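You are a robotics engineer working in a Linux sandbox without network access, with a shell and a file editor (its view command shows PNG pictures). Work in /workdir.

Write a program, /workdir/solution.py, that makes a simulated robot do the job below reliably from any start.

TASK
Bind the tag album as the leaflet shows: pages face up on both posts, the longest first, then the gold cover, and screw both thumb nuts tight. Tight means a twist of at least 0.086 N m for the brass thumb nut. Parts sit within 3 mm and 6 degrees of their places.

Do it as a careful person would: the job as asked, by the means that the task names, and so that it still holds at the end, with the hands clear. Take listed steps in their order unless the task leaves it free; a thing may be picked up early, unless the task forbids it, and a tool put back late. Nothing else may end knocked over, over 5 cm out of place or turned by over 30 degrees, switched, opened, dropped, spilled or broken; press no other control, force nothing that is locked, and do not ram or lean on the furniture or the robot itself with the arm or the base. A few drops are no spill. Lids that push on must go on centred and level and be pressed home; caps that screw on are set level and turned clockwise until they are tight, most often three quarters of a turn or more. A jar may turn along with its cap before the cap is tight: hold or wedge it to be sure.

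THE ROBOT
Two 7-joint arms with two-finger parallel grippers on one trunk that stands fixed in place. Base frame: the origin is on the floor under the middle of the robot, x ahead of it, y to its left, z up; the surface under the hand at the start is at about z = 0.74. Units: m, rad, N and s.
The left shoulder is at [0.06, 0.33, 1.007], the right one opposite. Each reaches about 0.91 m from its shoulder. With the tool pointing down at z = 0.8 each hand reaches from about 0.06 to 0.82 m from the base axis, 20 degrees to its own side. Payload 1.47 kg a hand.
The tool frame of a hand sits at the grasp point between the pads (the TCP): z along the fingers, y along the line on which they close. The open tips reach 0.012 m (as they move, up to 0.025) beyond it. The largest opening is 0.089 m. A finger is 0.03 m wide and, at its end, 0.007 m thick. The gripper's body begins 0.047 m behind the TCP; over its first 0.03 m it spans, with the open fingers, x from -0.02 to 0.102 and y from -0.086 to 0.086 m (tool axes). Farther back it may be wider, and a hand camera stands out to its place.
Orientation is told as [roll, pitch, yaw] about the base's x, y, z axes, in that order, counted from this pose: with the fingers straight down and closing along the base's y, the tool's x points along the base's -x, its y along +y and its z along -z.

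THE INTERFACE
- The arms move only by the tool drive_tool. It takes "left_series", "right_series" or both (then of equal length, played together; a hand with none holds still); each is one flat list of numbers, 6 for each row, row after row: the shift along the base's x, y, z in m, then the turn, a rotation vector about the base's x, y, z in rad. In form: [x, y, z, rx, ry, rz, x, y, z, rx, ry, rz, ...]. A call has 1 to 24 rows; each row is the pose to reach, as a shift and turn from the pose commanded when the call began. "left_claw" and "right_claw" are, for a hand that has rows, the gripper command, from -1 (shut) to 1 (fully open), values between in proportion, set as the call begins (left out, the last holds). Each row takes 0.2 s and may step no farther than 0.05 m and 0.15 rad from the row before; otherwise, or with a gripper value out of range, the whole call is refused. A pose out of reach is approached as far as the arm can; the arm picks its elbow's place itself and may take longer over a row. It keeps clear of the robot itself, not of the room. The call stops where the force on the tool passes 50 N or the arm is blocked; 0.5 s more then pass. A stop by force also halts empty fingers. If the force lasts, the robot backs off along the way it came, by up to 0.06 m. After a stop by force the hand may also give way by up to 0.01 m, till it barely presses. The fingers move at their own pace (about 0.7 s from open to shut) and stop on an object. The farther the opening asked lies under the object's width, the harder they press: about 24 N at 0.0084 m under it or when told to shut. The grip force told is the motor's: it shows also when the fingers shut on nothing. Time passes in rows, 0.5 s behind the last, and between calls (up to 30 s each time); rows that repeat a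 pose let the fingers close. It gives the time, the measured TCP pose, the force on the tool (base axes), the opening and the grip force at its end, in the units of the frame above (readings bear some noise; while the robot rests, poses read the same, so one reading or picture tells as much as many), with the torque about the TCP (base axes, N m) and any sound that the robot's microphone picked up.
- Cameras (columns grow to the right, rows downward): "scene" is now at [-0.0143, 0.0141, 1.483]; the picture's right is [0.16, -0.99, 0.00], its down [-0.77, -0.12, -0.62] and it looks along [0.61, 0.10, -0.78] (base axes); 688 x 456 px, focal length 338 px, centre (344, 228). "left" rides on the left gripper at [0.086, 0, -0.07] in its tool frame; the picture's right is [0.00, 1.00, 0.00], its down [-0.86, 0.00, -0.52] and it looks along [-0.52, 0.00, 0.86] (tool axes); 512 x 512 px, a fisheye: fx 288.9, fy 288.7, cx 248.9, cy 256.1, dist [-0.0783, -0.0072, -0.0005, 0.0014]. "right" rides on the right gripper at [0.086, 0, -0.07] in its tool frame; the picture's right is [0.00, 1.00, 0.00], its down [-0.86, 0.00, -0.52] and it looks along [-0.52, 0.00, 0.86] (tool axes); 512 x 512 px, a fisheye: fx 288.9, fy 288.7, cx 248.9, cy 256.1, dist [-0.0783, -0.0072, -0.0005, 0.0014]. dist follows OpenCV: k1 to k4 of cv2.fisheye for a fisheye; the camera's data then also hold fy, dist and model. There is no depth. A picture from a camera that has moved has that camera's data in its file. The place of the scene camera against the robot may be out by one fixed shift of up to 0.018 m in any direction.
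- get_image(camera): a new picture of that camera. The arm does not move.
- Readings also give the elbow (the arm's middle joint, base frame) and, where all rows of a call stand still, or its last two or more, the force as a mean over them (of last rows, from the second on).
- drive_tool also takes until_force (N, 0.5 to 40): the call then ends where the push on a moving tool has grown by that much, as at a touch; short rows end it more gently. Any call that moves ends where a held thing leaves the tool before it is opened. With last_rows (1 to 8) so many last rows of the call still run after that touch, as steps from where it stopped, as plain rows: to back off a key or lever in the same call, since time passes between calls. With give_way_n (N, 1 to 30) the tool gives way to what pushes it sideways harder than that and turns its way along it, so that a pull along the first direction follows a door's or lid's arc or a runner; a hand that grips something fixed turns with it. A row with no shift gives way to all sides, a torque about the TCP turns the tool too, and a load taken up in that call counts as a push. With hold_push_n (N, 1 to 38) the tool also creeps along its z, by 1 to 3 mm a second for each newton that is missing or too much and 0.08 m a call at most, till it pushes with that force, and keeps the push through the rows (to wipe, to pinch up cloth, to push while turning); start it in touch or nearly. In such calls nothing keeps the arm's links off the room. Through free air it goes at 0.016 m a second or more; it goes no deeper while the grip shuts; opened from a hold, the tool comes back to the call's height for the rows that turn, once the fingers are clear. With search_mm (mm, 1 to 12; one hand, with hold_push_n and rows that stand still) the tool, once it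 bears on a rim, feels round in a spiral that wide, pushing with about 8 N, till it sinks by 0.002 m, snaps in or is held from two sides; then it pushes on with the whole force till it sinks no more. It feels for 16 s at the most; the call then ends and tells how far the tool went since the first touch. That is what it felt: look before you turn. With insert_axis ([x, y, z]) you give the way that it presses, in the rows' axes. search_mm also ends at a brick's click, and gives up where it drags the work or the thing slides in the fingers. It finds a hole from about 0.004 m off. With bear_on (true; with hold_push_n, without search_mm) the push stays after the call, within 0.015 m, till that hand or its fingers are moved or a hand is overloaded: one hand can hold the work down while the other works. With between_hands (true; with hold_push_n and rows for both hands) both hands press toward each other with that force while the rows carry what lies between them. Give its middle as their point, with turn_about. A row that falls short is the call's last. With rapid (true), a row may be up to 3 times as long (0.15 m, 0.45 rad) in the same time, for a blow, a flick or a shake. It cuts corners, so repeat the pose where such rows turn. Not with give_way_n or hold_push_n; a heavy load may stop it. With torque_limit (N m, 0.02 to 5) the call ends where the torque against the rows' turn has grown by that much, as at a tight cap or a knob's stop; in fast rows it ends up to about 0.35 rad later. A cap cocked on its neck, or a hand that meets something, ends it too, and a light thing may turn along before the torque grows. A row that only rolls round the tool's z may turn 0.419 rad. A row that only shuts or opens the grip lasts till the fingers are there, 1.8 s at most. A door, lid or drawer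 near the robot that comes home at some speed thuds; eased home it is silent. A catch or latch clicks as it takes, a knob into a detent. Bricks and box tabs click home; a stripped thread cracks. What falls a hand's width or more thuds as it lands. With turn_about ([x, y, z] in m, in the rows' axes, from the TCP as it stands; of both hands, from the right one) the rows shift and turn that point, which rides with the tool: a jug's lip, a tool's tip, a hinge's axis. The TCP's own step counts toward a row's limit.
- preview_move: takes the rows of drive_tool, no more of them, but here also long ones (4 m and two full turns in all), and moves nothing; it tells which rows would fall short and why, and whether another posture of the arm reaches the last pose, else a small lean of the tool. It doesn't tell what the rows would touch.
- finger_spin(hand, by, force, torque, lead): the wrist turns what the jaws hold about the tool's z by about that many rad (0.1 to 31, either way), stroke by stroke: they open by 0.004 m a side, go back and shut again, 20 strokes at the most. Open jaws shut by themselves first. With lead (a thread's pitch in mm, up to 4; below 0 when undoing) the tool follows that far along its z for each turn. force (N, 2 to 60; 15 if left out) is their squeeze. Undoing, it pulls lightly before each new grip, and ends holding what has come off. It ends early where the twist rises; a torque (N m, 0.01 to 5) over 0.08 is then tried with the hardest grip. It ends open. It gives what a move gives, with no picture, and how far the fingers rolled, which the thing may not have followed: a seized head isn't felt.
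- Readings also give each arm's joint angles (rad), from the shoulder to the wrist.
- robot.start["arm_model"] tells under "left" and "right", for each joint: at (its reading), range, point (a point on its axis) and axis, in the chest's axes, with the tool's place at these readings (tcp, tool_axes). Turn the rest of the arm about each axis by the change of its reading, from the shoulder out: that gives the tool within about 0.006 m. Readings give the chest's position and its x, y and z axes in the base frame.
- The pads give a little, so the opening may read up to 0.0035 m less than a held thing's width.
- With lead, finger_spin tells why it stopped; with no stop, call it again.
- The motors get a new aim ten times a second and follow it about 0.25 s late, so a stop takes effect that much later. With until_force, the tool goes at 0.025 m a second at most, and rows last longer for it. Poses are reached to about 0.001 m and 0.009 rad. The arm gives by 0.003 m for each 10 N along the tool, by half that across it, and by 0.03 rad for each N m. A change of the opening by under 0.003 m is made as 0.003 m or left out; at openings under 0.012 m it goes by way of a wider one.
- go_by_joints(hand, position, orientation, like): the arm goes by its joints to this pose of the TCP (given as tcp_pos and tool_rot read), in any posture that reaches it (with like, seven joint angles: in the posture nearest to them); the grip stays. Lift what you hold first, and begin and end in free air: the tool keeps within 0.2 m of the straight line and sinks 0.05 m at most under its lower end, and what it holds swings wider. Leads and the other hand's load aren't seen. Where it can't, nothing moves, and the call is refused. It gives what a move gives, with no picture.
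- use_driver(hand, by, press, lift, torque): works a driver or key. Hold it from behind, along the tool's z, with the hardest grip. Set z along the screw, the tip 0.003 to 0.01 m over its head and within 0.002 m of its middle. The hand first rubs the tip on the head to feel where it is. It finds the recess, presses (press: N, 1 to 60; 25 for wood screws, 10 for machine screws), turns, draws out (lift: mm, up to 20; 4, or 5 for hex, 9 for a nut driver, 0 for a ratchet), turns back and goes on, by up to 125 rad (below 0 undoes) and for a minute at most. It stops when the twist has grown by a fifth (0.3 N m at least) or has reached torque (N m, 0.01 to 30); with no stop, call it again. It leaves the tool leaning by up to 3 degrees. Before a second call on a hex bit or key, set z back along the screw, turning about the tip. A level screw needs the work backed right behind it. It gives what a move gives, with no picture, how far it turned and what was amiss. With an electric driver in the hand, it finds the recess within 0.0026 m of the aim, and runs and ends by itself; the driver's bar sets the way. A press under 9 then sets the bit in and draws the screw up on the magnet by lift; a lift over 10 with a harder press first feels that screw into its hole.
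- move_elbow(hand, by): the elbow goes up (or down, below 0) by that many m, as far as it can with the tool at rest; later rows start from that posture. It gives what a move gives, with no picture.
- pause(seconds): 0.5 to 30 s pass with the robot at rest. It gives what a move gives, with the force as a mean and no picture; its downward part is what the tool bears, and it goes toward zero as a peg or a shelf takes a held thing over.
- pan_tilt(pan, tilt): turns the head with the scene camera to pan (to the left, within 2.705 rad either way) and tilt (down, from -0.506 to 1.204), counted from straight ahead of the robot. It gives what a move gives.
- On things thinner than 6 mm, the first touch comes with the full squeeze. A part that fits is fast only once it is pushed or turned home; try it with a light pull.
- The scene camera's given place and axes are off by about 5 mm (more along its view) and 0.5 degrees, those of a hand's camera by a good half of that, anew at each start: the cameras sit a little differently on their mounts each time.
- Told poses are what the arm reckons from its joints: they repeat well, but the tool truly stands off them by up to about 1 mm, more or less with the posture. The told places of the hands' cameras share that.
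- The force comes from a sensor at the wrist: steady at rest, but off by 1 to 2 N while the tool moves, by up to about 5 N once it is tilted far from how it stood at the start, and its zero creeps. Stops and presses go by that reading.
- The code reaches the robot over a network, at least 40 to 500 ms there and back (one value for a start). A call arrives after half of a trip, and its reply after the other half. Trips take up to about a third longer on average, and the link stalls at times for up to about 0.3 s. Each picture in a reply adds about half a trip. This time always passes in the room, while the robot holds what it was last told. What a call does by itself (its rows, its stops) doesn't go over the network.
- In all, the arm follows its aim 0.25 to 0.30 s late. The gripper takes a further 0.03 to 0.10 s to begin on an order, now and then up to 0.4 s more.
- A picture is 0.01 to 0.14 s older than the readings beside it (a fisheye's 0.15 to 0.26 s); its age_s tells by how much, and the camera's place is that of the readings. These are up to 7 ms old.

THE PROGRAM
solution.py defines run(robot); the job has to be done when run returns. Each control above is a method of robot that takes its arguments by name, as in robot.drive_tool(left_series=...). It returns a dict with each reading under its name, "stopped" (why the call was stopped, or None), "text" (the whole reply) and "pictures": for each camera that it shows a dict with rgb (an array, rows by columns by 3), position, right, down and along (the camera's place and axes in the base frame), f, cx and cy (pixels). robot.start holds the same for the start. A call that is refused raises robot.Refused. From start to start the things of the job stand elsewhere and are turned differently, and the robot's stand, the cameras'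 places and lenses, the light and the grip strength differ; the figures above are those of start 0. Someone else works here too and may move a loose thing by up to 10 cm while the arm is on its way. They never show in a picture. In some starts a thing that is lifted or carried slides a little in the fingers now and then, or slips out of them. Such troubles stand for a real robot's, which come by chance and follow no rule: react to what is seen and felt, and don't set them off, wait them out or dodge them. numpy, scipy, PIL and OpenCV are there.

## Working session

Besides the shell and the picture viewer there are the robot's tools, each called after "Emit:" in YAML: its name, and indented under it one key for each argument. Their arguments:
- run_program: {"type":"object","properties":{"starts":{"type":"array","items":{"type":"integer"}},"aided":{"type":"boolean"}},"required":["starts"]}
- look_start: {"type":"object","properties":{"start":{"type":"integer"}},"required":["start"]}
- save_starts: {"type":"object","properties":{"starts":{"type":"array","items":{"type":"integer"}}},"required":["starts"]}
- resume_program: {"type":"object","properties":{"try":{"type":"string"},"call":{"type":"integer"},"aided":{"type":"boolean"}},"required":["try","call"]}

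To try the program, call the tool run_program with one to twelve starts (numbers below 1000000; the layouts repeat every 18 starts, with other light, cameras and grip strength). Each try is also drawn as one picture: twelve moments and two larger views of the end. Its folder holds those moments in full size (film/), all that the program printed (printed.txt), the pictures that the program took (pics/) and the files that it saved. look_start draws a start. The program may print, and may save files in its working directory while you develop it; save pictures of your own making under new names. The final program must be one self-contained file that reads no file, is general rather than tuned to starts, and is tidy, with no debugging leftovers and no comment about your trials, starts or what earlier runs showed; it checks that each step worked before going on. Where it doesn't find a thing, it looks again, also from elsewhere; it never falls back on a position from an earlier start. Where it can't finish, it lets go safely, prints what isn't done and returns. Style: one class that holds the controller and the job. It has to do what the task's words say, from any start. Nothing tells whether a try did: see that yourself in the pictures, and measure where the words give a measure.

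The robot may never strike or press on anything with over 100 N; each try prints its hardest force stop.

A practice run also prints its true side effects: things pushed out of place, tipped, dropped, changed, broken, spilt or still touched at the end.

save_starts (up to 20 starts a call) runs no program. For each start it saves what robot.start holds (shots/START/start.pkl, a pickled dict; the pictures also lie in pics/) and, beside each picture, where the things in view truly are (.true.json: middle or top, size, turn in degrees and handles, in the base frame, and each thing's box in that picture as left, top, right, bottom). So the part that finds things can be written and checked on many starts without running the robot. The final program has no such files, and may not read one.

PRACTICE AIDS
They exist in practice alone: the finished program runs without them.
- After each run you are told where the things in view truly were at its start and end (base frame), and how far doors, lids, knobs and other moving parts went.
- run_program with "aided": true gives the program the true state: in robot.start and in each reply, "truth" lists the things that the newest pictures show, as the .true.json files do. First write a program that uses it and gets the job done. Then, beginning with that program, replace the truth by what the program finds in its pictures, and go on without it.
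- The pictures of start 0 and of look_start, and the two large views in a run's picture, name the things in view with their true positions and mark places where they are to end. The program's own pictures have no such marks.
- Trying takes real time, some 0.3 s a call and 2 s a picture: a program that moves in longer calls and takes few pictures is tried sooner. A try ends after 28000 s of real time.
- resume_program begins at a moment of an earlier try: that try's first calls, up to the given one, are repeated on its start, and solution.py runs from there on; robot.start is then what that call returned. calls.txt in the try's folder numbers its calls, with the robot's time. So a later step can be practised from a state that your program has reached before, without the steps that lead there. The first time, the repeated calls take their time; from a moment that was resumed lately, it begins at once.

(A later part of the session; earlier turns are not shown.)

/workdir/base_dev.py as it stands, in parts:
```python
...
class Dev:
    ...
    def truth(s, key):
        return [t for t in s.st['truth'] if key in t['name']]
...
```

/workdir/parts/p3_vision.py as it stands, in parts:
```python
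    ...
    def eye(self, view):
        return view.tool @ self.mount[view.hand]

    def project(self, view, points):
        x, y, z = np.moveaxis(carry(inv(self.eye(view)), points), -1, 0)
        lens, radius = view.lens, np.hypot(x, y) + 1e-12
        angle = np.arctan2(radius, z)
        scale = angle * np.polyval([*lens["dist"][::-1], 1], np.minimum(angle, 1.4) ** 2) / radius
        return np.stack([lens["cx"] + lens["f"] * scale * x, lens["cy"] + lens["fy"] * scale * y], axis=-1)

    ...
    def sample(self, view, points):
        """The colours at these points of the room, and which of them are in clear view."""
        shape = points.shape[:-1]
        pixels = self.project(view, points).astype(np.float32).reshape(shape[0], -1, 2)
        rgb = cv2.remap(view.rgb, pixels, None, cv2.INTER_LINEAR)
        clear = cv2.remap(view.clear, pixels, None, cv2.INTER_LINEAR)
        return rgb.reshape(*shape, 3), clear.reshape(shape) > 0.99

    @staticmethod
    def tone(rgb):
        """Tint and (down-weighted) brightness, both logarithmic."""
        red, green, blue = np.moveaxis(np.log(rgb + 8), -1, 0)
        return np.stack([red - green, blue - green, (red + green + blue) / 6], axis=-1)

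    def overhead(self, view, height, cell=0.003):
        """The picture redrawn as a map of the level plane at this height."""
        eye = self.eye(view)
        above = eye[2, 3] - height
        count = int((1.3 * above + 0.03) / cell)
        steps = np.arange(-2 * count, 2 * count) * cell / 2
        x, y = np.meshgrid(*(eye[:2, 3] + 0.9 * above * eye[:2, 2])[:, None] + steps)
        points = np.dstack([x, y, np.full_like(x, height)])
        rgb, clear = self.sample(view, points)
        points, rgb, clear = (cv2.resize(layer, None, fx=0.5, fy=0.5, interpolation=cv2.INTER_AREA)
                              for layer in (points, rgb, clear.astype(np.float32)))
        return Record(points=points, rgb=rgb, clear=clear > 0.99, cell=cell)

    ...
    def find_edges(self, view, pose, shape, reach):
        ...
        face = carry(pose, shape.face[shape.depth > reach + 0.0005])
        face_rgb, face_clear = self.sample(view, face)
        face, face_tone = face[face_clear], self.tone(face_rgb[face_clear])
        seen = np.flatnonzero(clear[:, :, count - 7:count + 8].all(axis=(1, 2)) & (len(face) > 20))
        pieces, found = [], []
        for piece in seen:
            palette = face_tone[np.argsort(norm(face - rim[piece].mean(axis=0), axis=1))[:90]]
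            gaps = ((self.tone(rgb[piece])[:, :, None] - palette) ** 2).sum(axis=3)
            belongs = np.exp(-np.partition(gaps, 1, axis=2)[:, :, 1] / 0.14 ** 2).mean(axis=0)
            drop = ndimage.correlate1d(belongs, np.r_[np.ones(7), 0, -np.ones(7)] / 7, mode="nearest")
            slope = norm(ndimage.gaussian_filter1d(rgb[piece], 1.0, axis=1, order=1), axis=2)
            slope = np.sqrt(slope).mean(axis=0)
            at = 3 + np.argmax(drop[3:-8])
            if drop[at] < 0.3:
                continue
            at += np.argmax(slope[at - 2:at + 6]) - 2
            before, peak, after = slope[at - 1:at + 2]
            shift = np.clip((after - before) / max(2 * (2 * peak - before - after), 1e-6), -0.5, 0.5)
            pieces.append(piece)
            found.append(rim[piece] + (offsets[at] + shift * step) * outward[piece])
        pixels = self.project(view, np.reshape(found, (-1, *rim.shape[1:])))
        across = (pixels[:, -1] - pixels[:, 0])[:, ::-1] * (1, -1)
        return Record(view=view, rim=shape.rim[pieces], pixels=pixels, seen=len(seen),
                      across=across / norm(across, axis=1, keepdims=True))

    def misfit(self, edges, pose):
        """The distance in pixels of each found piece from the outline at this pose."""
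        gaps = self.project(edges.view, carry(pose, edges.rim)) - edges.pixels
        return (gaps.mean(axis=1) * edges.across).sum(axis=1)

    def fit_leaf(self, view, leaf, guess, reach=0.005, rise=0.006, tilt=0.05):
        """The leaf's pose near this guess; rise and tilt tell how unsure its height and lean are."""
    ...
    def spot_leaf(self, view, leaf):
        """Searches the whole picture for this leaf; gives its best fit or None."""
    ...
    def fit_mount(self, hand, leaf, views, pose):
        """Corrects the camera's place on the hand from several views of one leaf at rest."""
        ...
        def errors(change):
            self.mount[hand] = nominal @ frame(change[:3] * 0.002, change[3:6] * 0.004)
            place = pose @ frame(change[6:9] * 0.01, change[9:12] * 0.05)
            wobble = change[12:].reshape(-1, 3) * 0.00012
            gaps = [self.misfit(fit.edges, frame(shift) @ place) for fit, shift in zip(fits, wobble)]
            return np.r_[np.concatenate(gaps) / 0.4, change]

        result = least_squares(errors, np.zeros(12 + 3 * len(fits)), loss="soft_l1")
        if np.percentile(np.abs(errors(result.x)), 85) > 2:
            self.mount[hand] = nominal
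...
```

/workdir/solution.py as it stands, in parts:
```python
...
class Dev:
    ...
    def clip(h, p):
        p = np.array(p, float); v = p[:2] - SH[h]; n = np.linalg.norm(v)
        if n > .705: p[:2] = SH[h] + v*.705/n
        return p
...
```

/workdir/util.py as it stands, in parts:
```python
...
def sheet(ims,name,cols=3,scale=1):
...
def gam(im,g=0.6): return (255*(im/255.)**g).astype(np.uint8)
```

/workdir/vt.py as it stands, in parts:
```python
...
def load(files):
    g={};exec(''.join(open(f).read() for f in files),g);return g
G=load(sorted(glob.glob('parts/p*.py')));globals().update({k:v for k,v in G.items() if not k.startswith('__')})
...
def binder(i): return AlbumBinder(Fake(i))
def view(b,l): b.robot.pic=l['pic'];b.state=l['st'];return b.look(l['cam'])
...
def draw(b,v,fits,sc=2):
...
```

```bash
cd /workdir && cat > parts/p1_head.py <<'E'
"""Binds the tag album: six leaves onto the two posts, then both thumb nuts."""
from types import SimpleNamespace as Record

import cv2
import numpy as np
from numpy.linalg import inv, norm
from scipy import ndimage
from scipy.optimize import least_squares
from scipy.spatial.transform import Rotation

HANDS = ("left", "right")
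OTHER = {"left": "right", "right": "left"}
SIDE = {"left": 1.0, "right": -1.0}
SHOULDER = {hand: np.array([0.06, 0.33 * SIDE[hand], 1.007]) for hand in HANDS}
WRIST_BACK, WRIST_OFFSET, ARM_STRETCH, SPIN_LIMIT = 0.247, 0.076, 0.638, 2.8
FINGER_HALF_WIDTH = 0.015
DOWN = np.diag([-1.0, 1.0, -1.0, 1.0])
CAMERA_MOUNT = np.array([[0, -0.856, -0.517, 0.086], [1, 0, 0, 0], [0, -0.517, 0.856, -0.07], [0, 0, 0, 1]])
TRAVEL_HEIGHT, SURVEY_HEIGHT = 0.065, 0.2
SURVEYS = [[("right", 0.55, -0.2), ("left", 0.55, 0.02), ("left", 0.55, 0.2)],
           [("left", 0.38, 0.25), ("left", 0.66, 0.25), ("left", 0.66, 0.08), ("left", 0.38, 0.05),
            ("right", 0.38, -0.15), ("right", 0.66, -0.12), ("right", 0.66, -0.36), ("right", 0.4, -0.36)]]

# The leaves in binding order. Tint is the mean (log red/green, log blue/green) against the table.
# A leaf's frame lies on its face midway between the holes, with x toward its pointed end.
LEAVES = [
    Record(name="album back", length=0.152, tint=(0.35, -0.47), spread=0.13),
    Record(name="red page", length=0.141, tint=(0.70, 0.00), spread=0.17),
    Record(name="green page", length=0.130, tint=(-0.37, -0.26), spread=0.20),
    Record(name="white page", length=0.119, tint=(0.30, -0.02), spread=0.12),
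    Record(name="blue page", length=0.108, tint=(-0.18, 0.31), spread=0.18),
    Record(name="pink page", length=0.097, tint=(0.45, 0.10), spread=0.10),
    Record(name="gold cover", length=0.086, tint=(0.29, -0.76), spread=0.18),
]
WIDTH, THICK, CHAMFER, MARGIN = 0.056, 0.00245, 0.011, 0.013
POST_SIDE, POST_TOP, REST_TOP = 0.017, 0.023, 0.016

# A nut's frame lies in the middle of its underside.
NUT_RADIUS, NUT_HEIGHT, NUT_LEAD = 0.009, 0.014, 0.001
NUT_TORQUE = 0.115


def frame(position=(0, 0, 0), turn=(0, 0, 0)):
    matrix = np.eye(4)
    matrix[:3, :3] = Rotation.from_rotvec(turn).as_matrix()
    matrix[:3, 3] = position
    return matrix


def carry(matrix, points):
    return np.asarray(points) @ matrix[:3, :3].T + matrix[:3, 3]


def turn_of(matrix):
    return Rotation.from_matrix(matrix[:3, :3]).as_rotvec()


def yaw_of(matrix):
    return np.arctan2(matrix[1, 0] - matrix[0, 1], matrix[0, 0] + matrix[1, 1])


def wrap(angle):
    return (angle + np.pi) % (2 * np.pi) - np.pi


def raised(matrix, by):
    return frame((0, 0, by)) @ matrix


def level(matrix, yaw=None):
    return frame(matrix[:3, 3], (0, 0, yaw_of(matrix) if yaw is None else yaw))


def apart(first, second):
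    return norm(first[:2, 3] - second[:2, 3])


def require(condition, trouble):
    if not condition:
        raise RuntimeError(trouble)


class AlbumBinder:
    def __init__(self, robot):
        self.robot = robot
        self.state = robot.start
        self.aim = {hand: self.tool(hand) for hand in HANDS}
        self.mount = {hand: CAMERA_MOUNT for hand in HANDS}
        self.table = {hand: 0.74 for hand in HANDS}
        self.balance = {}
        self.places = {}
        self.loose_nuts = []
        self.top = LEAVES[0]
        self.load = None

E
cat > parts/p2_motion.py <<'E'
    # ---------------------------------------------------------------- arms

    def tool(self, hand):
        turn = Rotation.from_euler("xyz", self.state[hand + "_tool_rot"]).as_rotvec()
        return frame(self.state[hand + "_tcp_pos"], turn) @ DOWN

    @staticmethod
    def tip_depth(opening):
        """How far the finger tips stand beyond the TCP at this opening."""
        return np.interp(opening, (0, 0.018, 0.036, 0.056, 0.071, 0.089),
                         (0.0243, 0.0247, 0.024, 0.0215, 0.0182, 0.012))

    def grip_at(self, opening, depth, lean=0.0):
        """The tool aimed at the origin and leaning toward x, its lowest corner this deep under the origin."""
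        beyond = (depth - FINGER_HALF_WIDTH * abs(np.sin(lean))) / np.cos(lean)
        return frame(turn=(0, lean, 0)) @ DOWN @ frame((0, 0, beyond - self.tip_depth(opening)))

    @staticmethod
    def neutral_yaw(hand, pose):
        """The tool's yaw at this place when the wrist is in the middle of its range."""
        x, y = pose[:2, 3] - SHOULDER[hand][:2]
        return np.arctan2(y, x) - np.pi

    def spin(self, hand, pose):
        return wrap(yaw_of(pose @ DOWN) - self.neutral_yaw(hand, pose))

    def reaches(self, hand, pose):
        wrist = carry(pose, (0, 0, -WRIST_BACK)) - SHOULDER[hand]
        along = wrist @ pose[:3, 2]
        stretch = np.hypot(along, norm(wrist - along * pose[:3, 2]) - WRIST_OFFSET)
        return 0.17 < stretch < ARM_STRETCH and abs(self.spin(hand, pose)) < SPIN_LIMIT + 0.05

    @staticmethod
    def nearest_first(pose):
        return sorted(HANDS, key=lambda hand: norm(pose[:3, 3] - SHOULDER[hand]))

    def drive(self, hand, poses, opening=None, **options):
        """Runs the tool through these poses and tracks the pose commanded; gives why it stopped, if it did."""
        aim = self.aim[hand]
        rows = [np.r_[pose[:3, 3] - aim[:3, 3], turn_of(pose @ inv(aim))] for pose in poses]
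        options[hand + "_series"] = np.ravel(rows).tolist()
        if opening is not None:
            options[hand + "_claw"] = float(np.clip(opening / 0.0444 - 1, -1, 1))
        self.state = self.robot.drive_tool(**options)
        gap = inv(poses[-1]) @ self.tool(hand)
        arrived = not self.state["stopped"] and norm(gap[:3, 3]) < 0.0025 and norm(turn_of(gap)) < 0.03
        share = 0.25 if arrived else 1.0
        self.aim[hand] = poses[-1] @ frame(share * gap[:3, 3], share * turn_of(gap))
        return self.state["stopped"]

    def path(self, hand, first, last, step):
        """Poses along the straight line, turning the way that keeps the wrist in its range."""
        start, end = (self.neutral_yaw(hand, pose) + self.spin(hand, pose) for pose in (first, last))
        swing, shift = np.array([0, 0, end - start]), last[:3, 3] - first[:3, 3]
        tip = turn_of(last @ inv(frame(turn=swing) @ first))
        count = int(max(norm(shift) / step, (norm(swing) + norm(tip)) / 0.14)) + 1
        for share in np.arange(1, count + 1) / count:
            pose = frame(turn=share * tip) @ frame(turn=share * swing) @ first
            yield frame(first[:3, 3] + share * shift, turn_of(pose))

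    def move(self, hand, *targets, step=0.035, opening=None, **options):
        """Goes through the targets in straight lines; with until_force it tells whether the tool touched."""
        stops = [self.aim[hand], *targets]
        poses = [pose for pair in zip(stops, targets) for pose in self.path(hand, *pair, step)]
        for first in range(0, len(poses), 22):
            stopped = self.drive(hand, poses[first:first + 22], opening, **options)
            require(not stopped or "until_force" in options, f"the {hand} arm was stopped: {stopped}")
            if stopped:
                return True
        return False

    def lower(self, hand, target, step=0.0015):
        return self.move(hand, target, step=step, until_force=4.0)

    def overhead_of(self, hand, pose):
        return raised(pose, max(0.0, self.table[hand] + TRAVEL_HEIGHT - pose[2, 3]))

    def travel(self, hand, target, opening=None, alone=True):
        """Goes to the target over everything on the table, with the other hand out of the way."""
        if alone:
            self.park(OTHER[hand])
        over = [self.overhead_of(hand, pose) for pose in (self.aim[hand], target)]
        self.move(hand, *over, target, opening=opening)

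    def parking(self, hand):
        return frame((0.4, 0.42 * SIDE[hand] - 0.03, self.table[hand] + 0.17), (0, 0, -np.pi / 2)) @ DOWN

    def park(self, hand):
        if apart(self.aim[hand], self.parking(hand)) > 0.01:
            self.travel(hand, self.parking(hand), alone=False)

    def take_posture(self, hand):
        """Parks the arm with its elbow up and its wrist free to turn."""
        self.state = self.robot.go_by_joints(
            hand=hand, position=self.parking(hand)[:3, 3].tolist(), orientation=[0, 0, -np.pi / 2],
            like=[0, 0, 0, 2.3, 0, 0.8, SIDE[hand] * np.pi / 2])
        self.aim[hand] = self.tool(hand)

    def set_fingers(self, hand, opening):
        self.drive(hand, [self.aim[hand]] * 2, opening)

    def grasp(self, hand, width, opening):
        """Shuts the fingers on a thing this wide, and notes where it can be put back."""
        self.set_fingers(hand, opening)
        self.load = Record(hand=hand, width=width, home=self.aim[hand])
        require(self.holding(), "the grasp missed")

    def holding(self):
        return bool(self.load) and abs(self.state[self.load.hand + "_width"] - self.load.width) < 0.0028

    def release(self):
        hand = self.load.hand
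        self.set_fingers(hand, max(self.load.width, self.state[hand + "_width"]) + 0.008)
        self.load = None
        self.move(hand, self.overhead_of(hand, self.aim[hand]), step=0.015)

    def put_down(self):
        """Sets whatever is in the hand down at its home and lets go."""
        if self.holding():
            self.travel(self.load.hand, raised(self.load.home, 0.012))
            self.lower(self.load.hand, self.load.home)
        self.release()

E
python3 - <<'E'
s=open('/workdir/parts/p3_vision.py').read()
a=s.index("            belongs = np.exp(-np.partition");b=s.index("            before, peak")
s=s[:a]+'''            known = np.exp(-np.partition(gaps, 1, axis=2)[:, :, 1] / 0.12 ** 2).mean(axis=0)
            usual = np.sort(np.exp(-gaps / 0.2 ** 2).mean(axis=2), axis=0)[-4:].mean(axis=0)
            belongs = (known + usual / max(usual.max(), 0.15)) / 2
            drop = ndimage.correlate1d(belongs, np.r_[np.ones(7), 0, -np.ones(7)] / 7, mode="nearest", origin=1)
            slope = self.contrast(ndimage.gaussian_filter1d(rgb[piece], 1.0, axis=1, order=1)).mean(axis=0)
            at = 5 + np.argmax((drop * slope)[5:-5])
            if drop[at] < 0.2:
                continue
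            at += np.argmax(slope[at - 3:at + 4]) - 3
'''+s[b:]
s=s.replace('''    def overhead(self''','''    @staticmethod
    def contrast(difference):
        """The strength of a colour step, with little weight on light and shade."""
        return np.sqrt(norm(difference - 0.85 * difference.mean(axis=-1, keepdims=True), axis=-1))

    def overhead(self''')
s=s.replace('''            return np.r_[np.concatenate(gaps) / 0.4, change]

        result = least_squares(errors, np.zeros(12 + 3 * len(fits)), loss="soft_l1")
        if np.percentile(np.abs(errors(result.x)), 85) > 2:''','''            return np.r_[np.arcsinh(np.concatenate(gaps) / 0.4), change]

        result = least_squares(errors, np.zeros(12 + 3 * len(fits)))
        if np.percentile(np.abs(errors(result.x)), 85) > 1.3:''')
s+='''
    # ---------------------------------------------------------------- round parts

    def fit_round(self, view, pose, profile, span):
        """Shifts a brass part, given as (radius, height) rings, across its axis onto its outline."""
        angles = np.linspace(0, 2 * np.pi, 48, endpoint=False)
        ring = np.column_stack([np.cos(angles), np.sin(angles)])
        body = np.array([(*(radius * point), height) for point in ring for radius, height in profile])
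        for reach in (span, span / 6):
            outline = body[np.argmax(self.project(view, carry(pose, body)) @ ring.T, axis=0)]
            shifts = np.mgrid[-1:1:17j, -1:1:17j, 0:1].reshape(3, -1).T * reach
            pixels = self.project(view, carry(pose, outline + shifts[:, None]))
            inner, outer = (cv2.remap(view.rgb, (pixels + gap * ring).astype(np.float32), None, cv2.INTER_LINEAR)
                            for gap in (-1.5, 1.5))
            contrast = self.contrast(inner - outer)
            best = np.argmax(contrast.mean(axis=1))
            pose = pose @ frame(shifts[best])
        inside, outside = self.tone(inner[best]), self.tone(outer[best])
        brass = (inside[:, 1] < np.minimum(outside[:, 1] - 0.15, -0.35)) & (np.abs(inside[:, 0] - 0.22) < 0.25)
        return Record(pose=pose, quality=brass.mean(), contrast=contrast[best].mean())

    def fit_nut(self, view, guess, span=0.008):
        return self.fit_round(view, guess, ((NUT_RADIUS, 0), (NUT_RADIUS, NUT_HEIGHT)), span)

    def spot_nuts(self, view):
        """The fits of all nuts that lie about in this picture."""
        ground = self.overhead(view, self.table[view.hand] + NUT_HEIGHT / 2)
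        tint = self.tone(ground.rgb)
        brass = np.clip(-tint[..., 1], 0, 0.8) * (np.abs(tint[..., 0] - 0.22) < 0.25) * ground.clear
        blob = cv2.GaussianBlur(brass, (0, 0), 1.5) - cv2.GaussianBlur(brass, (0, 0), 5)
        peaks = (blob == ndimage.maximum_filter(blob, 7)) & (blob > 0.15)
        fits = [self.fit_nut(view, frame(point - (0, 0, NUT_HEIGHT / 2))) for point in ground.points[peaks]]
        return [fit for fit in fits if fit.quality > 0.6]

'''
open('/workdir/parts/p3_vision.py','w').write(s)
E
cat > t7.py <<'E'
from vt import *
for r in sorted(glob.glob('runs/008*'))+['runs/005_start1']:
    i=int(r.split('start')[1]);b=binder(i);L=pickle.load(open(r+'/log.pkl','rb'))
    for l in L:
        if l['tag'] in('survey','nut','near back','near blue') or '005' in r:
            N=np.array([t['centre'] for t in (l['truth'] if '005' in r else truth(i)) if 'thumb' in t['name']])
            v=view(b,l);t=time.time();F=b.spot_nuts(v)
            print(i,l['cam'],l['tag'],' | '.join('%s d%.0f q%.2f c%.1f'%(f.pose[:2,3],1e3*norm(N[:,:2]-f.pose[:2,3],axis=1).min(),f.quality,f.contrast) for f in F),'%.1fs'%(time.time()-t))
E
export OMP_NUM_THREADS=1 OPENBLAS_NUM_THREADS=1; python3 t1.py > my/t1.txt & python3 t7.py; wait; cat my/t1.txt
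```

```text
11 left survey [ 0.63 -0.18] d275 q0.65 c4.9 | [0.83 0.22] d3 q0.94 c5.1 0.1s
11 left near back  0.0s
11 left nut  0.0s
11 left nut  0.0s
11 right survey  0.1s
11 right near blue  0.1s
11 right near back  0.0s
12 left survey  0.1s
12 left near back  0.0s
12 left nut  0.0s
12 left nut  0.0s
12 right survey  0.1s
12 right near blue  0.0s
12 right near back  0.0s
17 left survey  0.0s
17 left near back  0.0s
17 right survey [ 0.7  -0.31] d47 q0.67 c4.6 | [ 0.53 -0.1 ] d5 q1.00 c6.3 0.1s
17 right near blue  0.0s
17 right near back  0.0s
17 right nut  0.0s
3 left survey  0.1s
3 left near back  0.0s
3 left nut  0.1s
3 left nut  0.0s
3 right survey [ 0.65 -0.21] d270 q0.62 c3.5 0.1s
3 right near blue  0.1s
3 right near back  0.1s
5 left survey [0.77 0.05] d7 q0.65 c5.2 0.1s
5 left near back  0.0s
5 left nut  0.1s
5 left nut  0.0s
5 right survey  0.1s
5 right near blue  0.1s
5 right near back  0.0s
6 left survey [ 0.51 -0.2 ] d5 q0.67 c5.8 0.1s
6 left near back  0.0s
6 right survey [ 0.65 -0.36] d213 q0.67 c4.6 | [ 0.51 -0.21] d3 q0.83 c5.5 | [ 0.83 -0.18] d130 q0.60 c3.6 0.1s
6 right near blue  0.0s
6 right near back  0.0s
6 right nut  0.1s
6 right nut  0.0s
1 left nutlow  0.0s
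1 left nutheld  0.0s
1 left nutnear [0.55 0.1 ] d47 q0.65 c4.6 0.0s
1 left nutover [0.56 0.1 ] d69 q0.62 c4.8 0.0s
1 left set  0.0s
1 left spin [0.56 0.18] d21 q0.60 c3.8 0.1s
1 left spin  0.1s
11 left 0:q1.00/34 1mm 0/-0deg | 1:q1.00/19 5mm 0/0deg | 2:q0.97/29 3mm 1/-0deg | 3:q1.00/28 4mm 1/-0deg | 4:q1.00/12 31mm 7/-179deg | 5:q1.00/24 5mm 0/-0deg | 6:q0.85/17 335mm 11/-128deg 9.3s
CAL FAIL
11 right 0:q1.00/14 3mm 1/-1deg | 1:q1.00/32 4mm 0/0deg | 4:q0.92/24 4mm 3/1deg | 6:q1.00/22 4mm 0/1deg 8.3s
   mount [ 0.5   2.02 -2.83] [-2.    2.63 -0.86] leaf [ 0.82 -0.1  -0.22  0.01 -0.1   0.55]
      6 [-1.71 -0.42 -0.08 -0.04  0.56  0.52] q1.00 22 5 rms 0.16
      4 [ 0.93 -0.11 -0.95 -0.25  0.2   0.58] q0.96 25 5 rms 0.34
      0 [ 0.29  0.52 -0.57  0.02  0.08 -0.42] q1.00 34 5 rms 0.04
12 left 0:q1.00/34 4mm 0/-0deg | 1:q1.00/32 3mm 0/-0deg | 2:q0.97/29 3mm 1/0deg | 3:q0.96/27 1mm 3/-0deg | 4:q1.00/21 15mm 2/1deg | 5:q1.00/24 1mm 0/0deg | 6:q1.00/22 4mm 0/-0deg 11.1s
   mount [-1.29  0.8  -0.93] [-0.38  3.17  1.19] leaf [ 0.04 -0.27 -0.02 -0.38  0.08 -0.08]
      5 [-0.82 -0.07 -0.07 -0.26 -0.16 -0.15] q1.00 24 5 rms 0.12
      2 [-0.45 -0.05 -0.38  0.05  0.33 -0.15] q1.00 30 5 rms 0.14
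      0 [ 0.14  0.27 -0.85 -0.5   0.09 -0.21] q1.00 34 5 rms 0.07
12 right 0:q0.85/17 700mm 8/90deg | 1:q1.00/30 2mm 1/-1deg | 3:q0.73/16 759mm 11/-116deg | 4:q0.92/24 2mm 1/-1deg | 6:q1.00/22 3mm 0/-0deg 6.9s
   mount [ 1.2  -0.66  1.26] [ 3.32  3.87 -2.87] leaf [-0.27 -0.33  0.54  0.11  0.13 -0.07]
      6 [-1.12 -0.16  0.85 -0.33  0.63 -0.12] q1.00 22 5 rms 0.13
      4 [-0.46 -0.13  0.49  0.08  0.22 -0.01] q0.96 25 5 rms 0.39
      0 [-0.82  0.49  0.54 -0.12  0.14 -0.23] q1.00 34 5 rms 0.06
17 left 0:q1.00/26 1mm 1/-0deg | 2:q0.96/22 1mm 1/1deg | 3:q1.00/28 2mm 1/0deg | 5:q1.00/24 2mm 0/0deg 6.0s
   mount [-2.45  1.06 -1.15] [4.57 0.69 0.93] leaf [-0.14 -0.03 -0.06 -0.28  0.13  0.08]
      5 [ 0.33  0.52  0.38 -0.18 -0.13  0.05] q1.00 24 5 rms 0.15
      2 [ 0.09  0.3  -0.27 -0.21  0.12  0.13] q1.00 30 5 rms 0.12
      0 [-0.7   1.15  0.25 -0.34  0.14 -0.26] q1.00 34 5 rms 0.09
17 right 0:q1.00/31 5mm 1/-0deg | 1:q1.00/32 3mm 0/0deg | 4:q0.96/25 6mm 1/0deg | 6:q1.00/22 3mm 0/0deg 6.9s
   mount [-2.32 -3.84 -2.68] [-1.54 -1.23 -0.89] leaf [ 0.07 -0.82 -0.25 -0.13  0.14  0.23]
      6 [ 0.08 -0.6  -0.14 -0.84  0.45  0.12] q1.00 22 5 rms 0.11
      4 [ 0.14 -0.66 -0.35 -0.19  0.49  0.26] q0.96 25 5 rms 0.34
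      0 [ 0.1  -0.53 -0.52  0.    0.22 -0.23] q1.00 34 5 rms 0.05
3 left 0:q1.00/34 7mm 0/-0deg | 1:q1.00/22 9mm 2/1deg | 2:q1.00/30 6mm 1/-0deg | 3:q0.96/27 5mm 1/-1deg | 5:q1.00/24 5mm 1/-1deg | 6:q1.00/16 13mm 2/-0deg 10.1s
   mount [ 1.24  3.61 -2.29] [-2.47  4.21 -0.28] leaf [ 0.31 -0.14  0.56 -0.37  0.07 -0.29]
      5 [ 0.07  0.26  0.83 -0.14 -0.08 -0.3 ] q1.00 24 5 rms 0.10
      2 [ 0.95  0.51  0.1   0.15  0.51 -0.36] q1.00 30 5 rms 0.17
      0 [ 0.98  0.84 -0.78 -0.09  0.17 -0.2 ] q1.00 34 5 rms 0.07
3 right 1:q1.00/32 2mm 1/1deg | 4:q0.88/23 4mm 1/1deg | 6:q1.00/22 3mm 1/1deg 6.6s
   mount [ 2.34 -0.07  0.57] [-5.65 -3.4  -1.12] leaf [-0.1  -0.16 -0.77 -0.03  0.08  0.61]
      6 [-0.3  -0.04 -0.71 -0.25  0.47  0.6 ] q1.00 22 5 rms 0.16
      4 [-0.15  0.54 -1.02  0.24  0.22  0.71] q0.92 24 5 rms 0.36
      0 [-0.05  0.36 -0.58  0.19  0.17 -0.22] q1.00 34 5 rms 0.09
5 left 0:q1.00/34 4mm 0/-0deg | 1:q0.95/21 6mm 2/-1deg | 2:q0.97/29 4mm 1/-0deg | 3:q1.00/28 3mm 1/-0deg | 4:q1.00/18 4mm 1/-0deg | 5:q1.00/24 4mm 0/0deg | 6:q1.00/15 9mm 1/-0deg 9.6s
   mount [-0.03  1.1   1.35] [-2.8   5.63 -0.39] leaf [ 0.32 -0.68 -0.9  -0.22 -0.02  0.11]
      5 [-0.63 -0.69 -0.69 -0.1   0.14  0.12] q1.00 24 5 rms 0.09
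      2 [-0.3  -0.83 -1.45  0.15  0.31  0.12] q1.00 30 5 rms 0.14
      0 [-1.63  0.71 -1.62  0.31  0.16  0.21] q1.00 34 5 rms 0.08
5 right 0:q1.00/13 5mm 1/-0deg | 1:q1.00/32 4mm 1/-0deg | 4:q0.88/23 5mm 1/-0deg | 6:q1.00/22 4mm 1/-0deg 7.9s
   mount [-1.15 -3.12 -1.06] [  1.22  -1.49 -10.67] leaf [ 0.16 -0.18  0.55 -0.07 -0.31  0.16]
      6 [ 0.51 -0.39  0.25 -0.77  0.79  0.07] q1.00 22 5 rms 0.17
      4 [ 0.2   0.54 -0.19 -0.37  0.93  0.26] q0.92 24 5 rms 0.46
      0 [ 2.99  2.75 -0.19 -0.18  0.27 -0.03] q1.00 34 5 rms 0.07
6 left 0:q1.00/34 2mm 1/-1deg | 3:q1.00/28 4mm 0/0deg | 5:q1.00/17 5mm 1/0deg 5.3s
CAL FAIL
6 right 0:q1.00/34 3mm 0/-1deg | 1:q1.00/32 4mm 0/-1deg | 4:q0.94/17 7mm 3/-2deg | 6:q1.00/19 4mm 0/-1deg 8.0s
   mount [-0.53 -0.42 -1.47] [-6.76  8.44  2.61] leaf [-0.05 -0.44  1.49 -0.31 -0.18 -0.96]
      6 [ 0.99 -0.99  1.48 -0.34  0.16 -1.05] q1.00 22 5 rms 0.12
      4 [ 0.14 -2.33  0.29  0.93  0.28 -0.82] q0.96 25 5 rms 0.30
      0 [ 1.44 -1.89  0.65 -0.12 -0.14 -1.04] q1.00 34 5 rms 0.08
```

```bash
cd /workdir && cat > t8.py <<'E'
from vt import *
ims=[]
for i in (11,6):
    b=binder(i);T=truth(i);L=pickle.load(open(f'runs/008_start{i}/log.pkl','rb'));h='left';k=3
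    P=b.spot_leaf(view(b,L[0]),LEAVES[3]).pose
    for l in L:
        if l['cam']==h and l['tag'].startswith('cal'):
            v=view(b,l);f=b.fit_leaf(v,LEAVES[k],P,.008);g=f and b.fit_leaf(v,LEAVES[k],f.pose,.003)
            print(i,f and f.quality,g and g.quality,g and np.std(b.misfit(g.edges,g.pose)))
            if not g or g.quality<.9: ims.append(draw(b,v,[(LEAVES[k],f)],2)[100:900,100:900])
        if l['tag']=='nut':
            v=view(b,l);c=min([np.array(t['centre']) for t in T if 'thumb' in t['name']],key=lambda c:norm(c-v.tool[:3,3]))
            f=b.fit_nut(v,frame((*c[:2],.74)));print('nut',c,f.pose[:3,3]*1e3,f.quality,f.contrast,b.tone(b.sample(v,c[None])[0]))
sheet(ims,'a',2)
E
python3 t8.py
```

```text
11 1.0 1.0 0.13404258025841626
11 1.0 1.0 0.09208236270711057
11 1.0 1.0 0.08180069001615749
11 1.0 1.0 0.06514850640469719
11 1.0 1.0 0.1342443056039144
11 1.0 1.0 0.12328997245968325
nut [0.47 0.05 0.75] [473.17  53.5  740.  ] 0.5625 4.1815886 [[ 0.3  -1.02  2.09]]
nut [0.83 0.22 0.75] [830.  219.5 740. ] 0.5208333333333334 4.073393 [[ 0.29 -0.94  2.21]]
6 1.0 1.0 0.19266259152722034
6 1.0 1.0 0.09335589634581469
6 1.0 1.0 0.0802588208633164
6 1.0 1.0 0.0526784252584437
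6 1.0 1.0 0.15390906916378483
6 1.0 1.0 0.09231407358753405
nut [ 0.71 -0.13  0.75] [ 706.17 -129.67  740.  ] 0.5208333333333334 4.0431404 [[ 0.34 -1.07  1.97]]
nut [ 0.51 -0.21  0.75] [ 507.   -206.33  740.  ] 0.5 4.1133366 [[ 0.31 -1.13  1.91]]Traceback (most recent call last):
  File "/workdir/t8.py", line 14, in <module>
    sheet(ims,'a',2)
    ~~~~~^^^^^^^^^^^
  File "/workdir/util.py", line 12, in sheet
    H=max(i.shape[0] for i in ims);W=max(i.shape[1] for i in ims)
ValueError: max() iterable argument is empty
```

View /workdir/my/a.png

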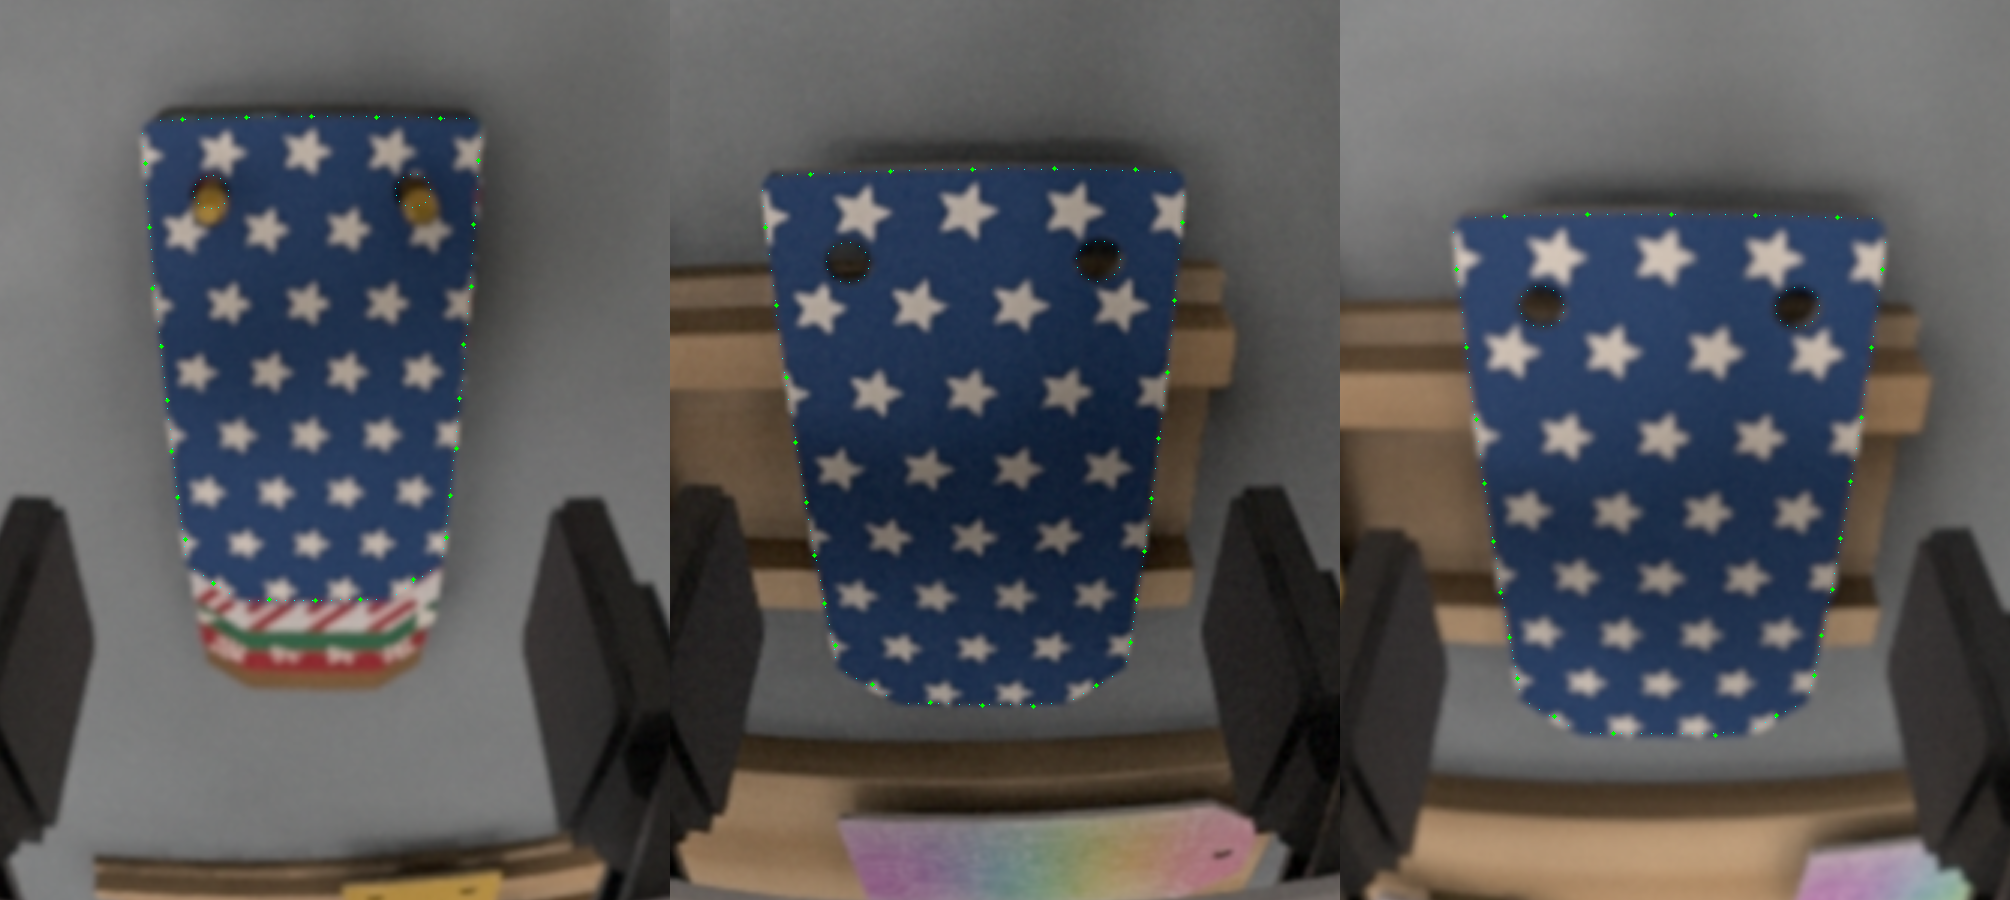

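```bash
cd /workdir && cat > t8.py <<'E'
from vt import *
import scipy.optimize as so
def ls(f,x,**k):
    r=so.least_squares(f,x,**k)
    if len(x)>6:print('LS',r.status,r.nfev,r.cost,np.percentile(abs(r.fun),85),r.x)
    return r
G['least_squares']=ls
ims=[]
for i in (11,6,5):
    b=binder(i);T=truth(i);L=pickle.load(open(f'runs/008_start{i}/log.pkl','rb'))
    for h,k in(('left',3),('right',1)):
        P=b.spot_leaf(view(b,[l for l in L if l['cam']==h][0]),LEAVES[k]).pose
        b.fit_mount(h,LEAVES[k],[view(b,l) for l in L if l['cam']==h and l['tag'].startswith('cal')],P)
    for l in L:
        if l['tag']=='nut':
            v=view(b,l);c=min([np.array(t['centre']) for t in T if 'thumb' in t['name']],key=lambda c:norm(c-v.tool[:3,3]))
            f=b.fit_nut(v,frame((*c[:2],.74)));a=np.linspace(0,6.28,40)
            p=b.project(v,carry(f.pose,[(.009*np.cos(t),.009*np.sin(t),z) for t in a for z in(0,.014)]));o=p.mean(0).round()-40
            im=cv2.resize(gam(v.rgb.clip(0,255)[int(o[1]):int(o[1])+80,int(o[0]):int(o[0])+80]),None,fx=5,fy=5)
            for q in (p-o+.5)*5: cv2.circle(im,tuple(map(int,q)),1,(255,0,255),-1)
            ims.append(im)
sheet(ims,'a',4)
E
python3 t8.py
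```

```text
LS 2 22 137.06559510212114 1.6548695089146523 [-0.55 -0.69  2.16 -1.09  0.86  1.56  0.3   0.07 -0.53  0.03 -0.24 -0.12  6.51 -1.27  0.85 -0.66  2.33  0.65 -1.72 -1.82 -1.07  0.98  1.55  0.59 -1.02  0.85 -0.69 -4.09 -1.64 -0.33]
LS 2 13 39.19576180780153 0.6434127366653134 [ 0.25  1.01 -1.42 -0.5   0.66 -0.21  0.08  0.03  0.29 -0.03 -0.19  0.06  1.36  0.92  0.32  1.5  -0.36 -0.58 -0.29 -1.4  -1.11 -2.66  2.41  0.98  2.78 -0.34  0.38 -2.67 -1.23  0.02]
LS 2 16 128.98243681080257 1.3238932542994832 [-0.57  0.27 -0.7   0.14  0.39 -0.59  0.22 -0.01  0.05  0.03 -0.18  0.14  3.96 -0.33  0.58 -0.01 -1.8  -0.39 -0.18  1.51 -0.71  1.13  0.65 -0.38 -4.51  0.26 -0.73 -0.39 -0.3   1.62]
LS 2 22 92.98444646215465 1.15557988029497 [-0.27 -0.21 -0.74 -1.69  2.11  0.65 -0.02  0.33  0.16  0.02 -0.11  0.04  3.96  0.22  2.08 -0.77  0.51  0.18  2.3   0.09 -1.84 -2.6  -2.49 -0.37 -4.59 -0.03 -1.27  1.71  1.7   1.22]
LS 2 20 87.91674208700978 1.2458142289501577 [-0.01  0.55  0.67 -0.7   1.41 -0.1   0.33  0.07 -0.16  0.05 -0.2   0.07  4.76  0.27  1.35  0.11 -0.56 -1.36 -1.22 -0.43 -1.05  0.52  2.44  1.43 -0.    0.38 -0.11 -4.16 -2.11 -0.25]
LS 2 16 71.31115194893414 1.1367818426370968 [-0.58 -1.56 -0.53  0.3  -0.37 -2.67 -0.33 -0.31 -0.04  0.39 -0.11  0.17  1.75  2.23 -0.01  0.07 -1.9  -0.32  1.19  1.14  0.38 -0.57 -0.62 -0.21 -3.37 -0.82  0.28  0.92 -0.02 -0.12]
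```

View /workdir/my/a.png

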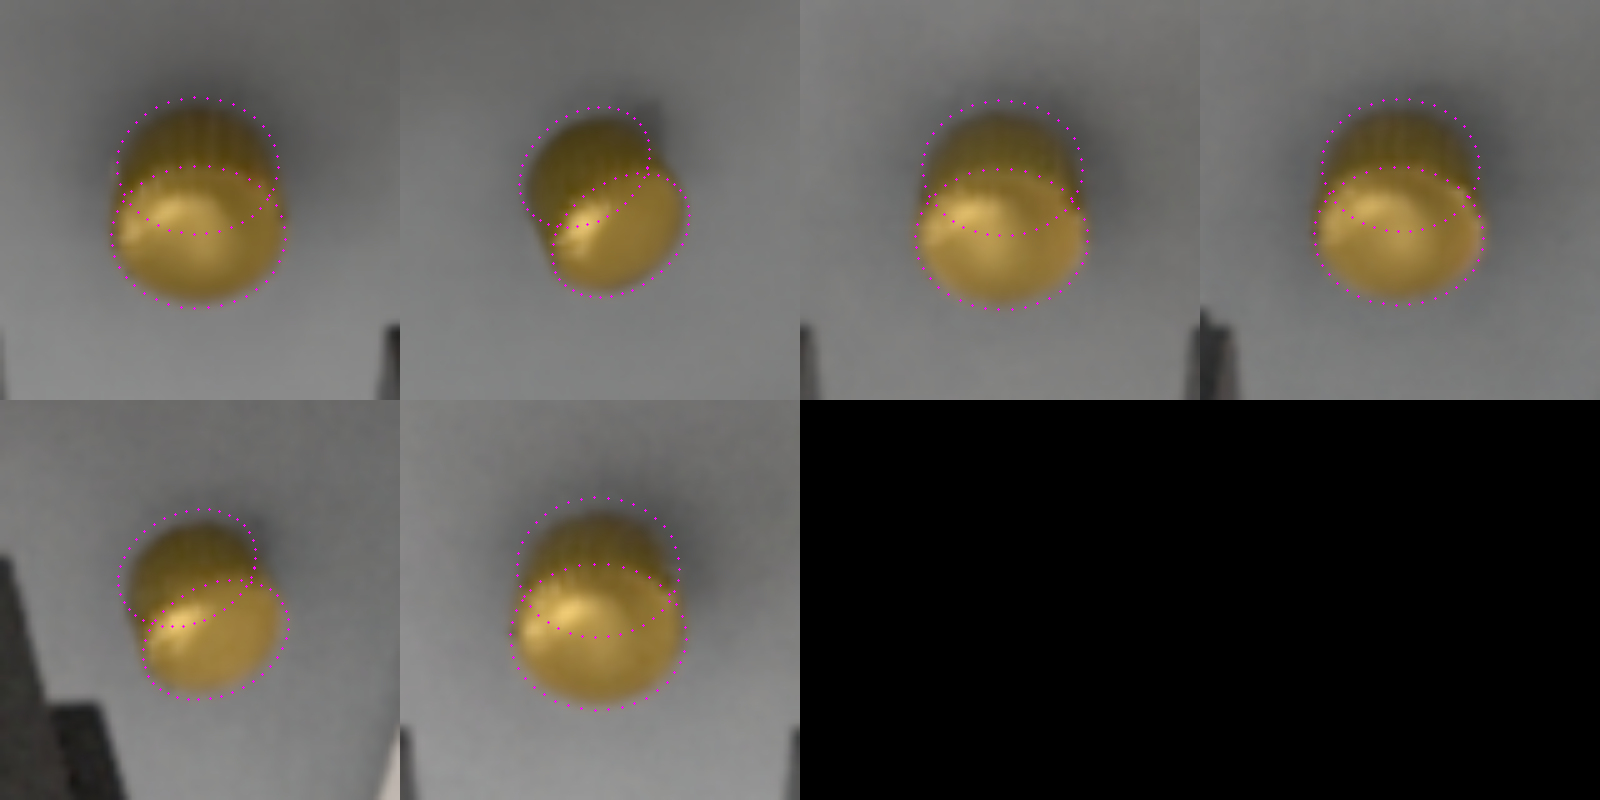

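```bash
cd /workdir && python3 - <<'E'
s=open('parts/p3_vision.py').read()
s=s.replace("* 0.00012","* 0.0002").replace("85) > 1.3","85) > 2")
open('parts/p3_vision.py','w').write(s)
E
cat > t8.py <<'E'
from vt import *
D=[]
for i in (11,6,5,3,12,17):
    b=binder(i);T=truth(i);L=pickle.load(open(f'runs/008_start{i}/log.pkl','rb'))
    for h,k in(('left',3),('right',1)):
        P=b.spot_leaf(view(b,[l for l in L if l['cam']==h][0]),LEAVES[k]).pose
        b.table[h]=b.fit_mount(h,LEAVES[k],[view(b,l) for l in L if l['cam']==h and l['tag'].startswith('cal')],P)[2,3]-.0184
    for l in L:
        if l['tag']=='nut':
            v=view(b,l);c=min([np.array(t['centre']) for t in T if 'thumb' in t['name']],key=lambda c:norm(c-v.tool[:3,3]))
            D.append((b,v,frame((*c[:2],b.table[v.hand]))))
R=[]
for r in(.0083,.0086,.0089):
  for z0 in(0,.0005,.001,.0015,.002):
    for z1 in(.013,.0135,.014):
        R.append((np.mean([b.fit_round(v,P,((r,z0),(r,z1)),.005).contrast for b,v,P in D]),r,z0,z1))
for x in sorted(R)[-8:]:print(x)
E
python3 t8.py
```

```text
(np.float32(4.8767123), 0.0086, 0.0015, 0.013)
(np.float32(4.888046), 0.0083, 0.002, 0.014)
(np.float32(4.8918233), 0.0083, 0.0015, 0.0135)
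(np.float32(4.8933105), 0.0083, 0.001, 0.013)
(np.float32(4.8999314), 0.0083, 0.002, 0.013)
(np.float32(4.9026203), 0.0083, 0.0015, 0.013)
(np.float32(4.9061446), 0.0083, 0.002, 0.0135)
(np.float32(4.9074855), 0.0086, 0.002, 0.013)
```

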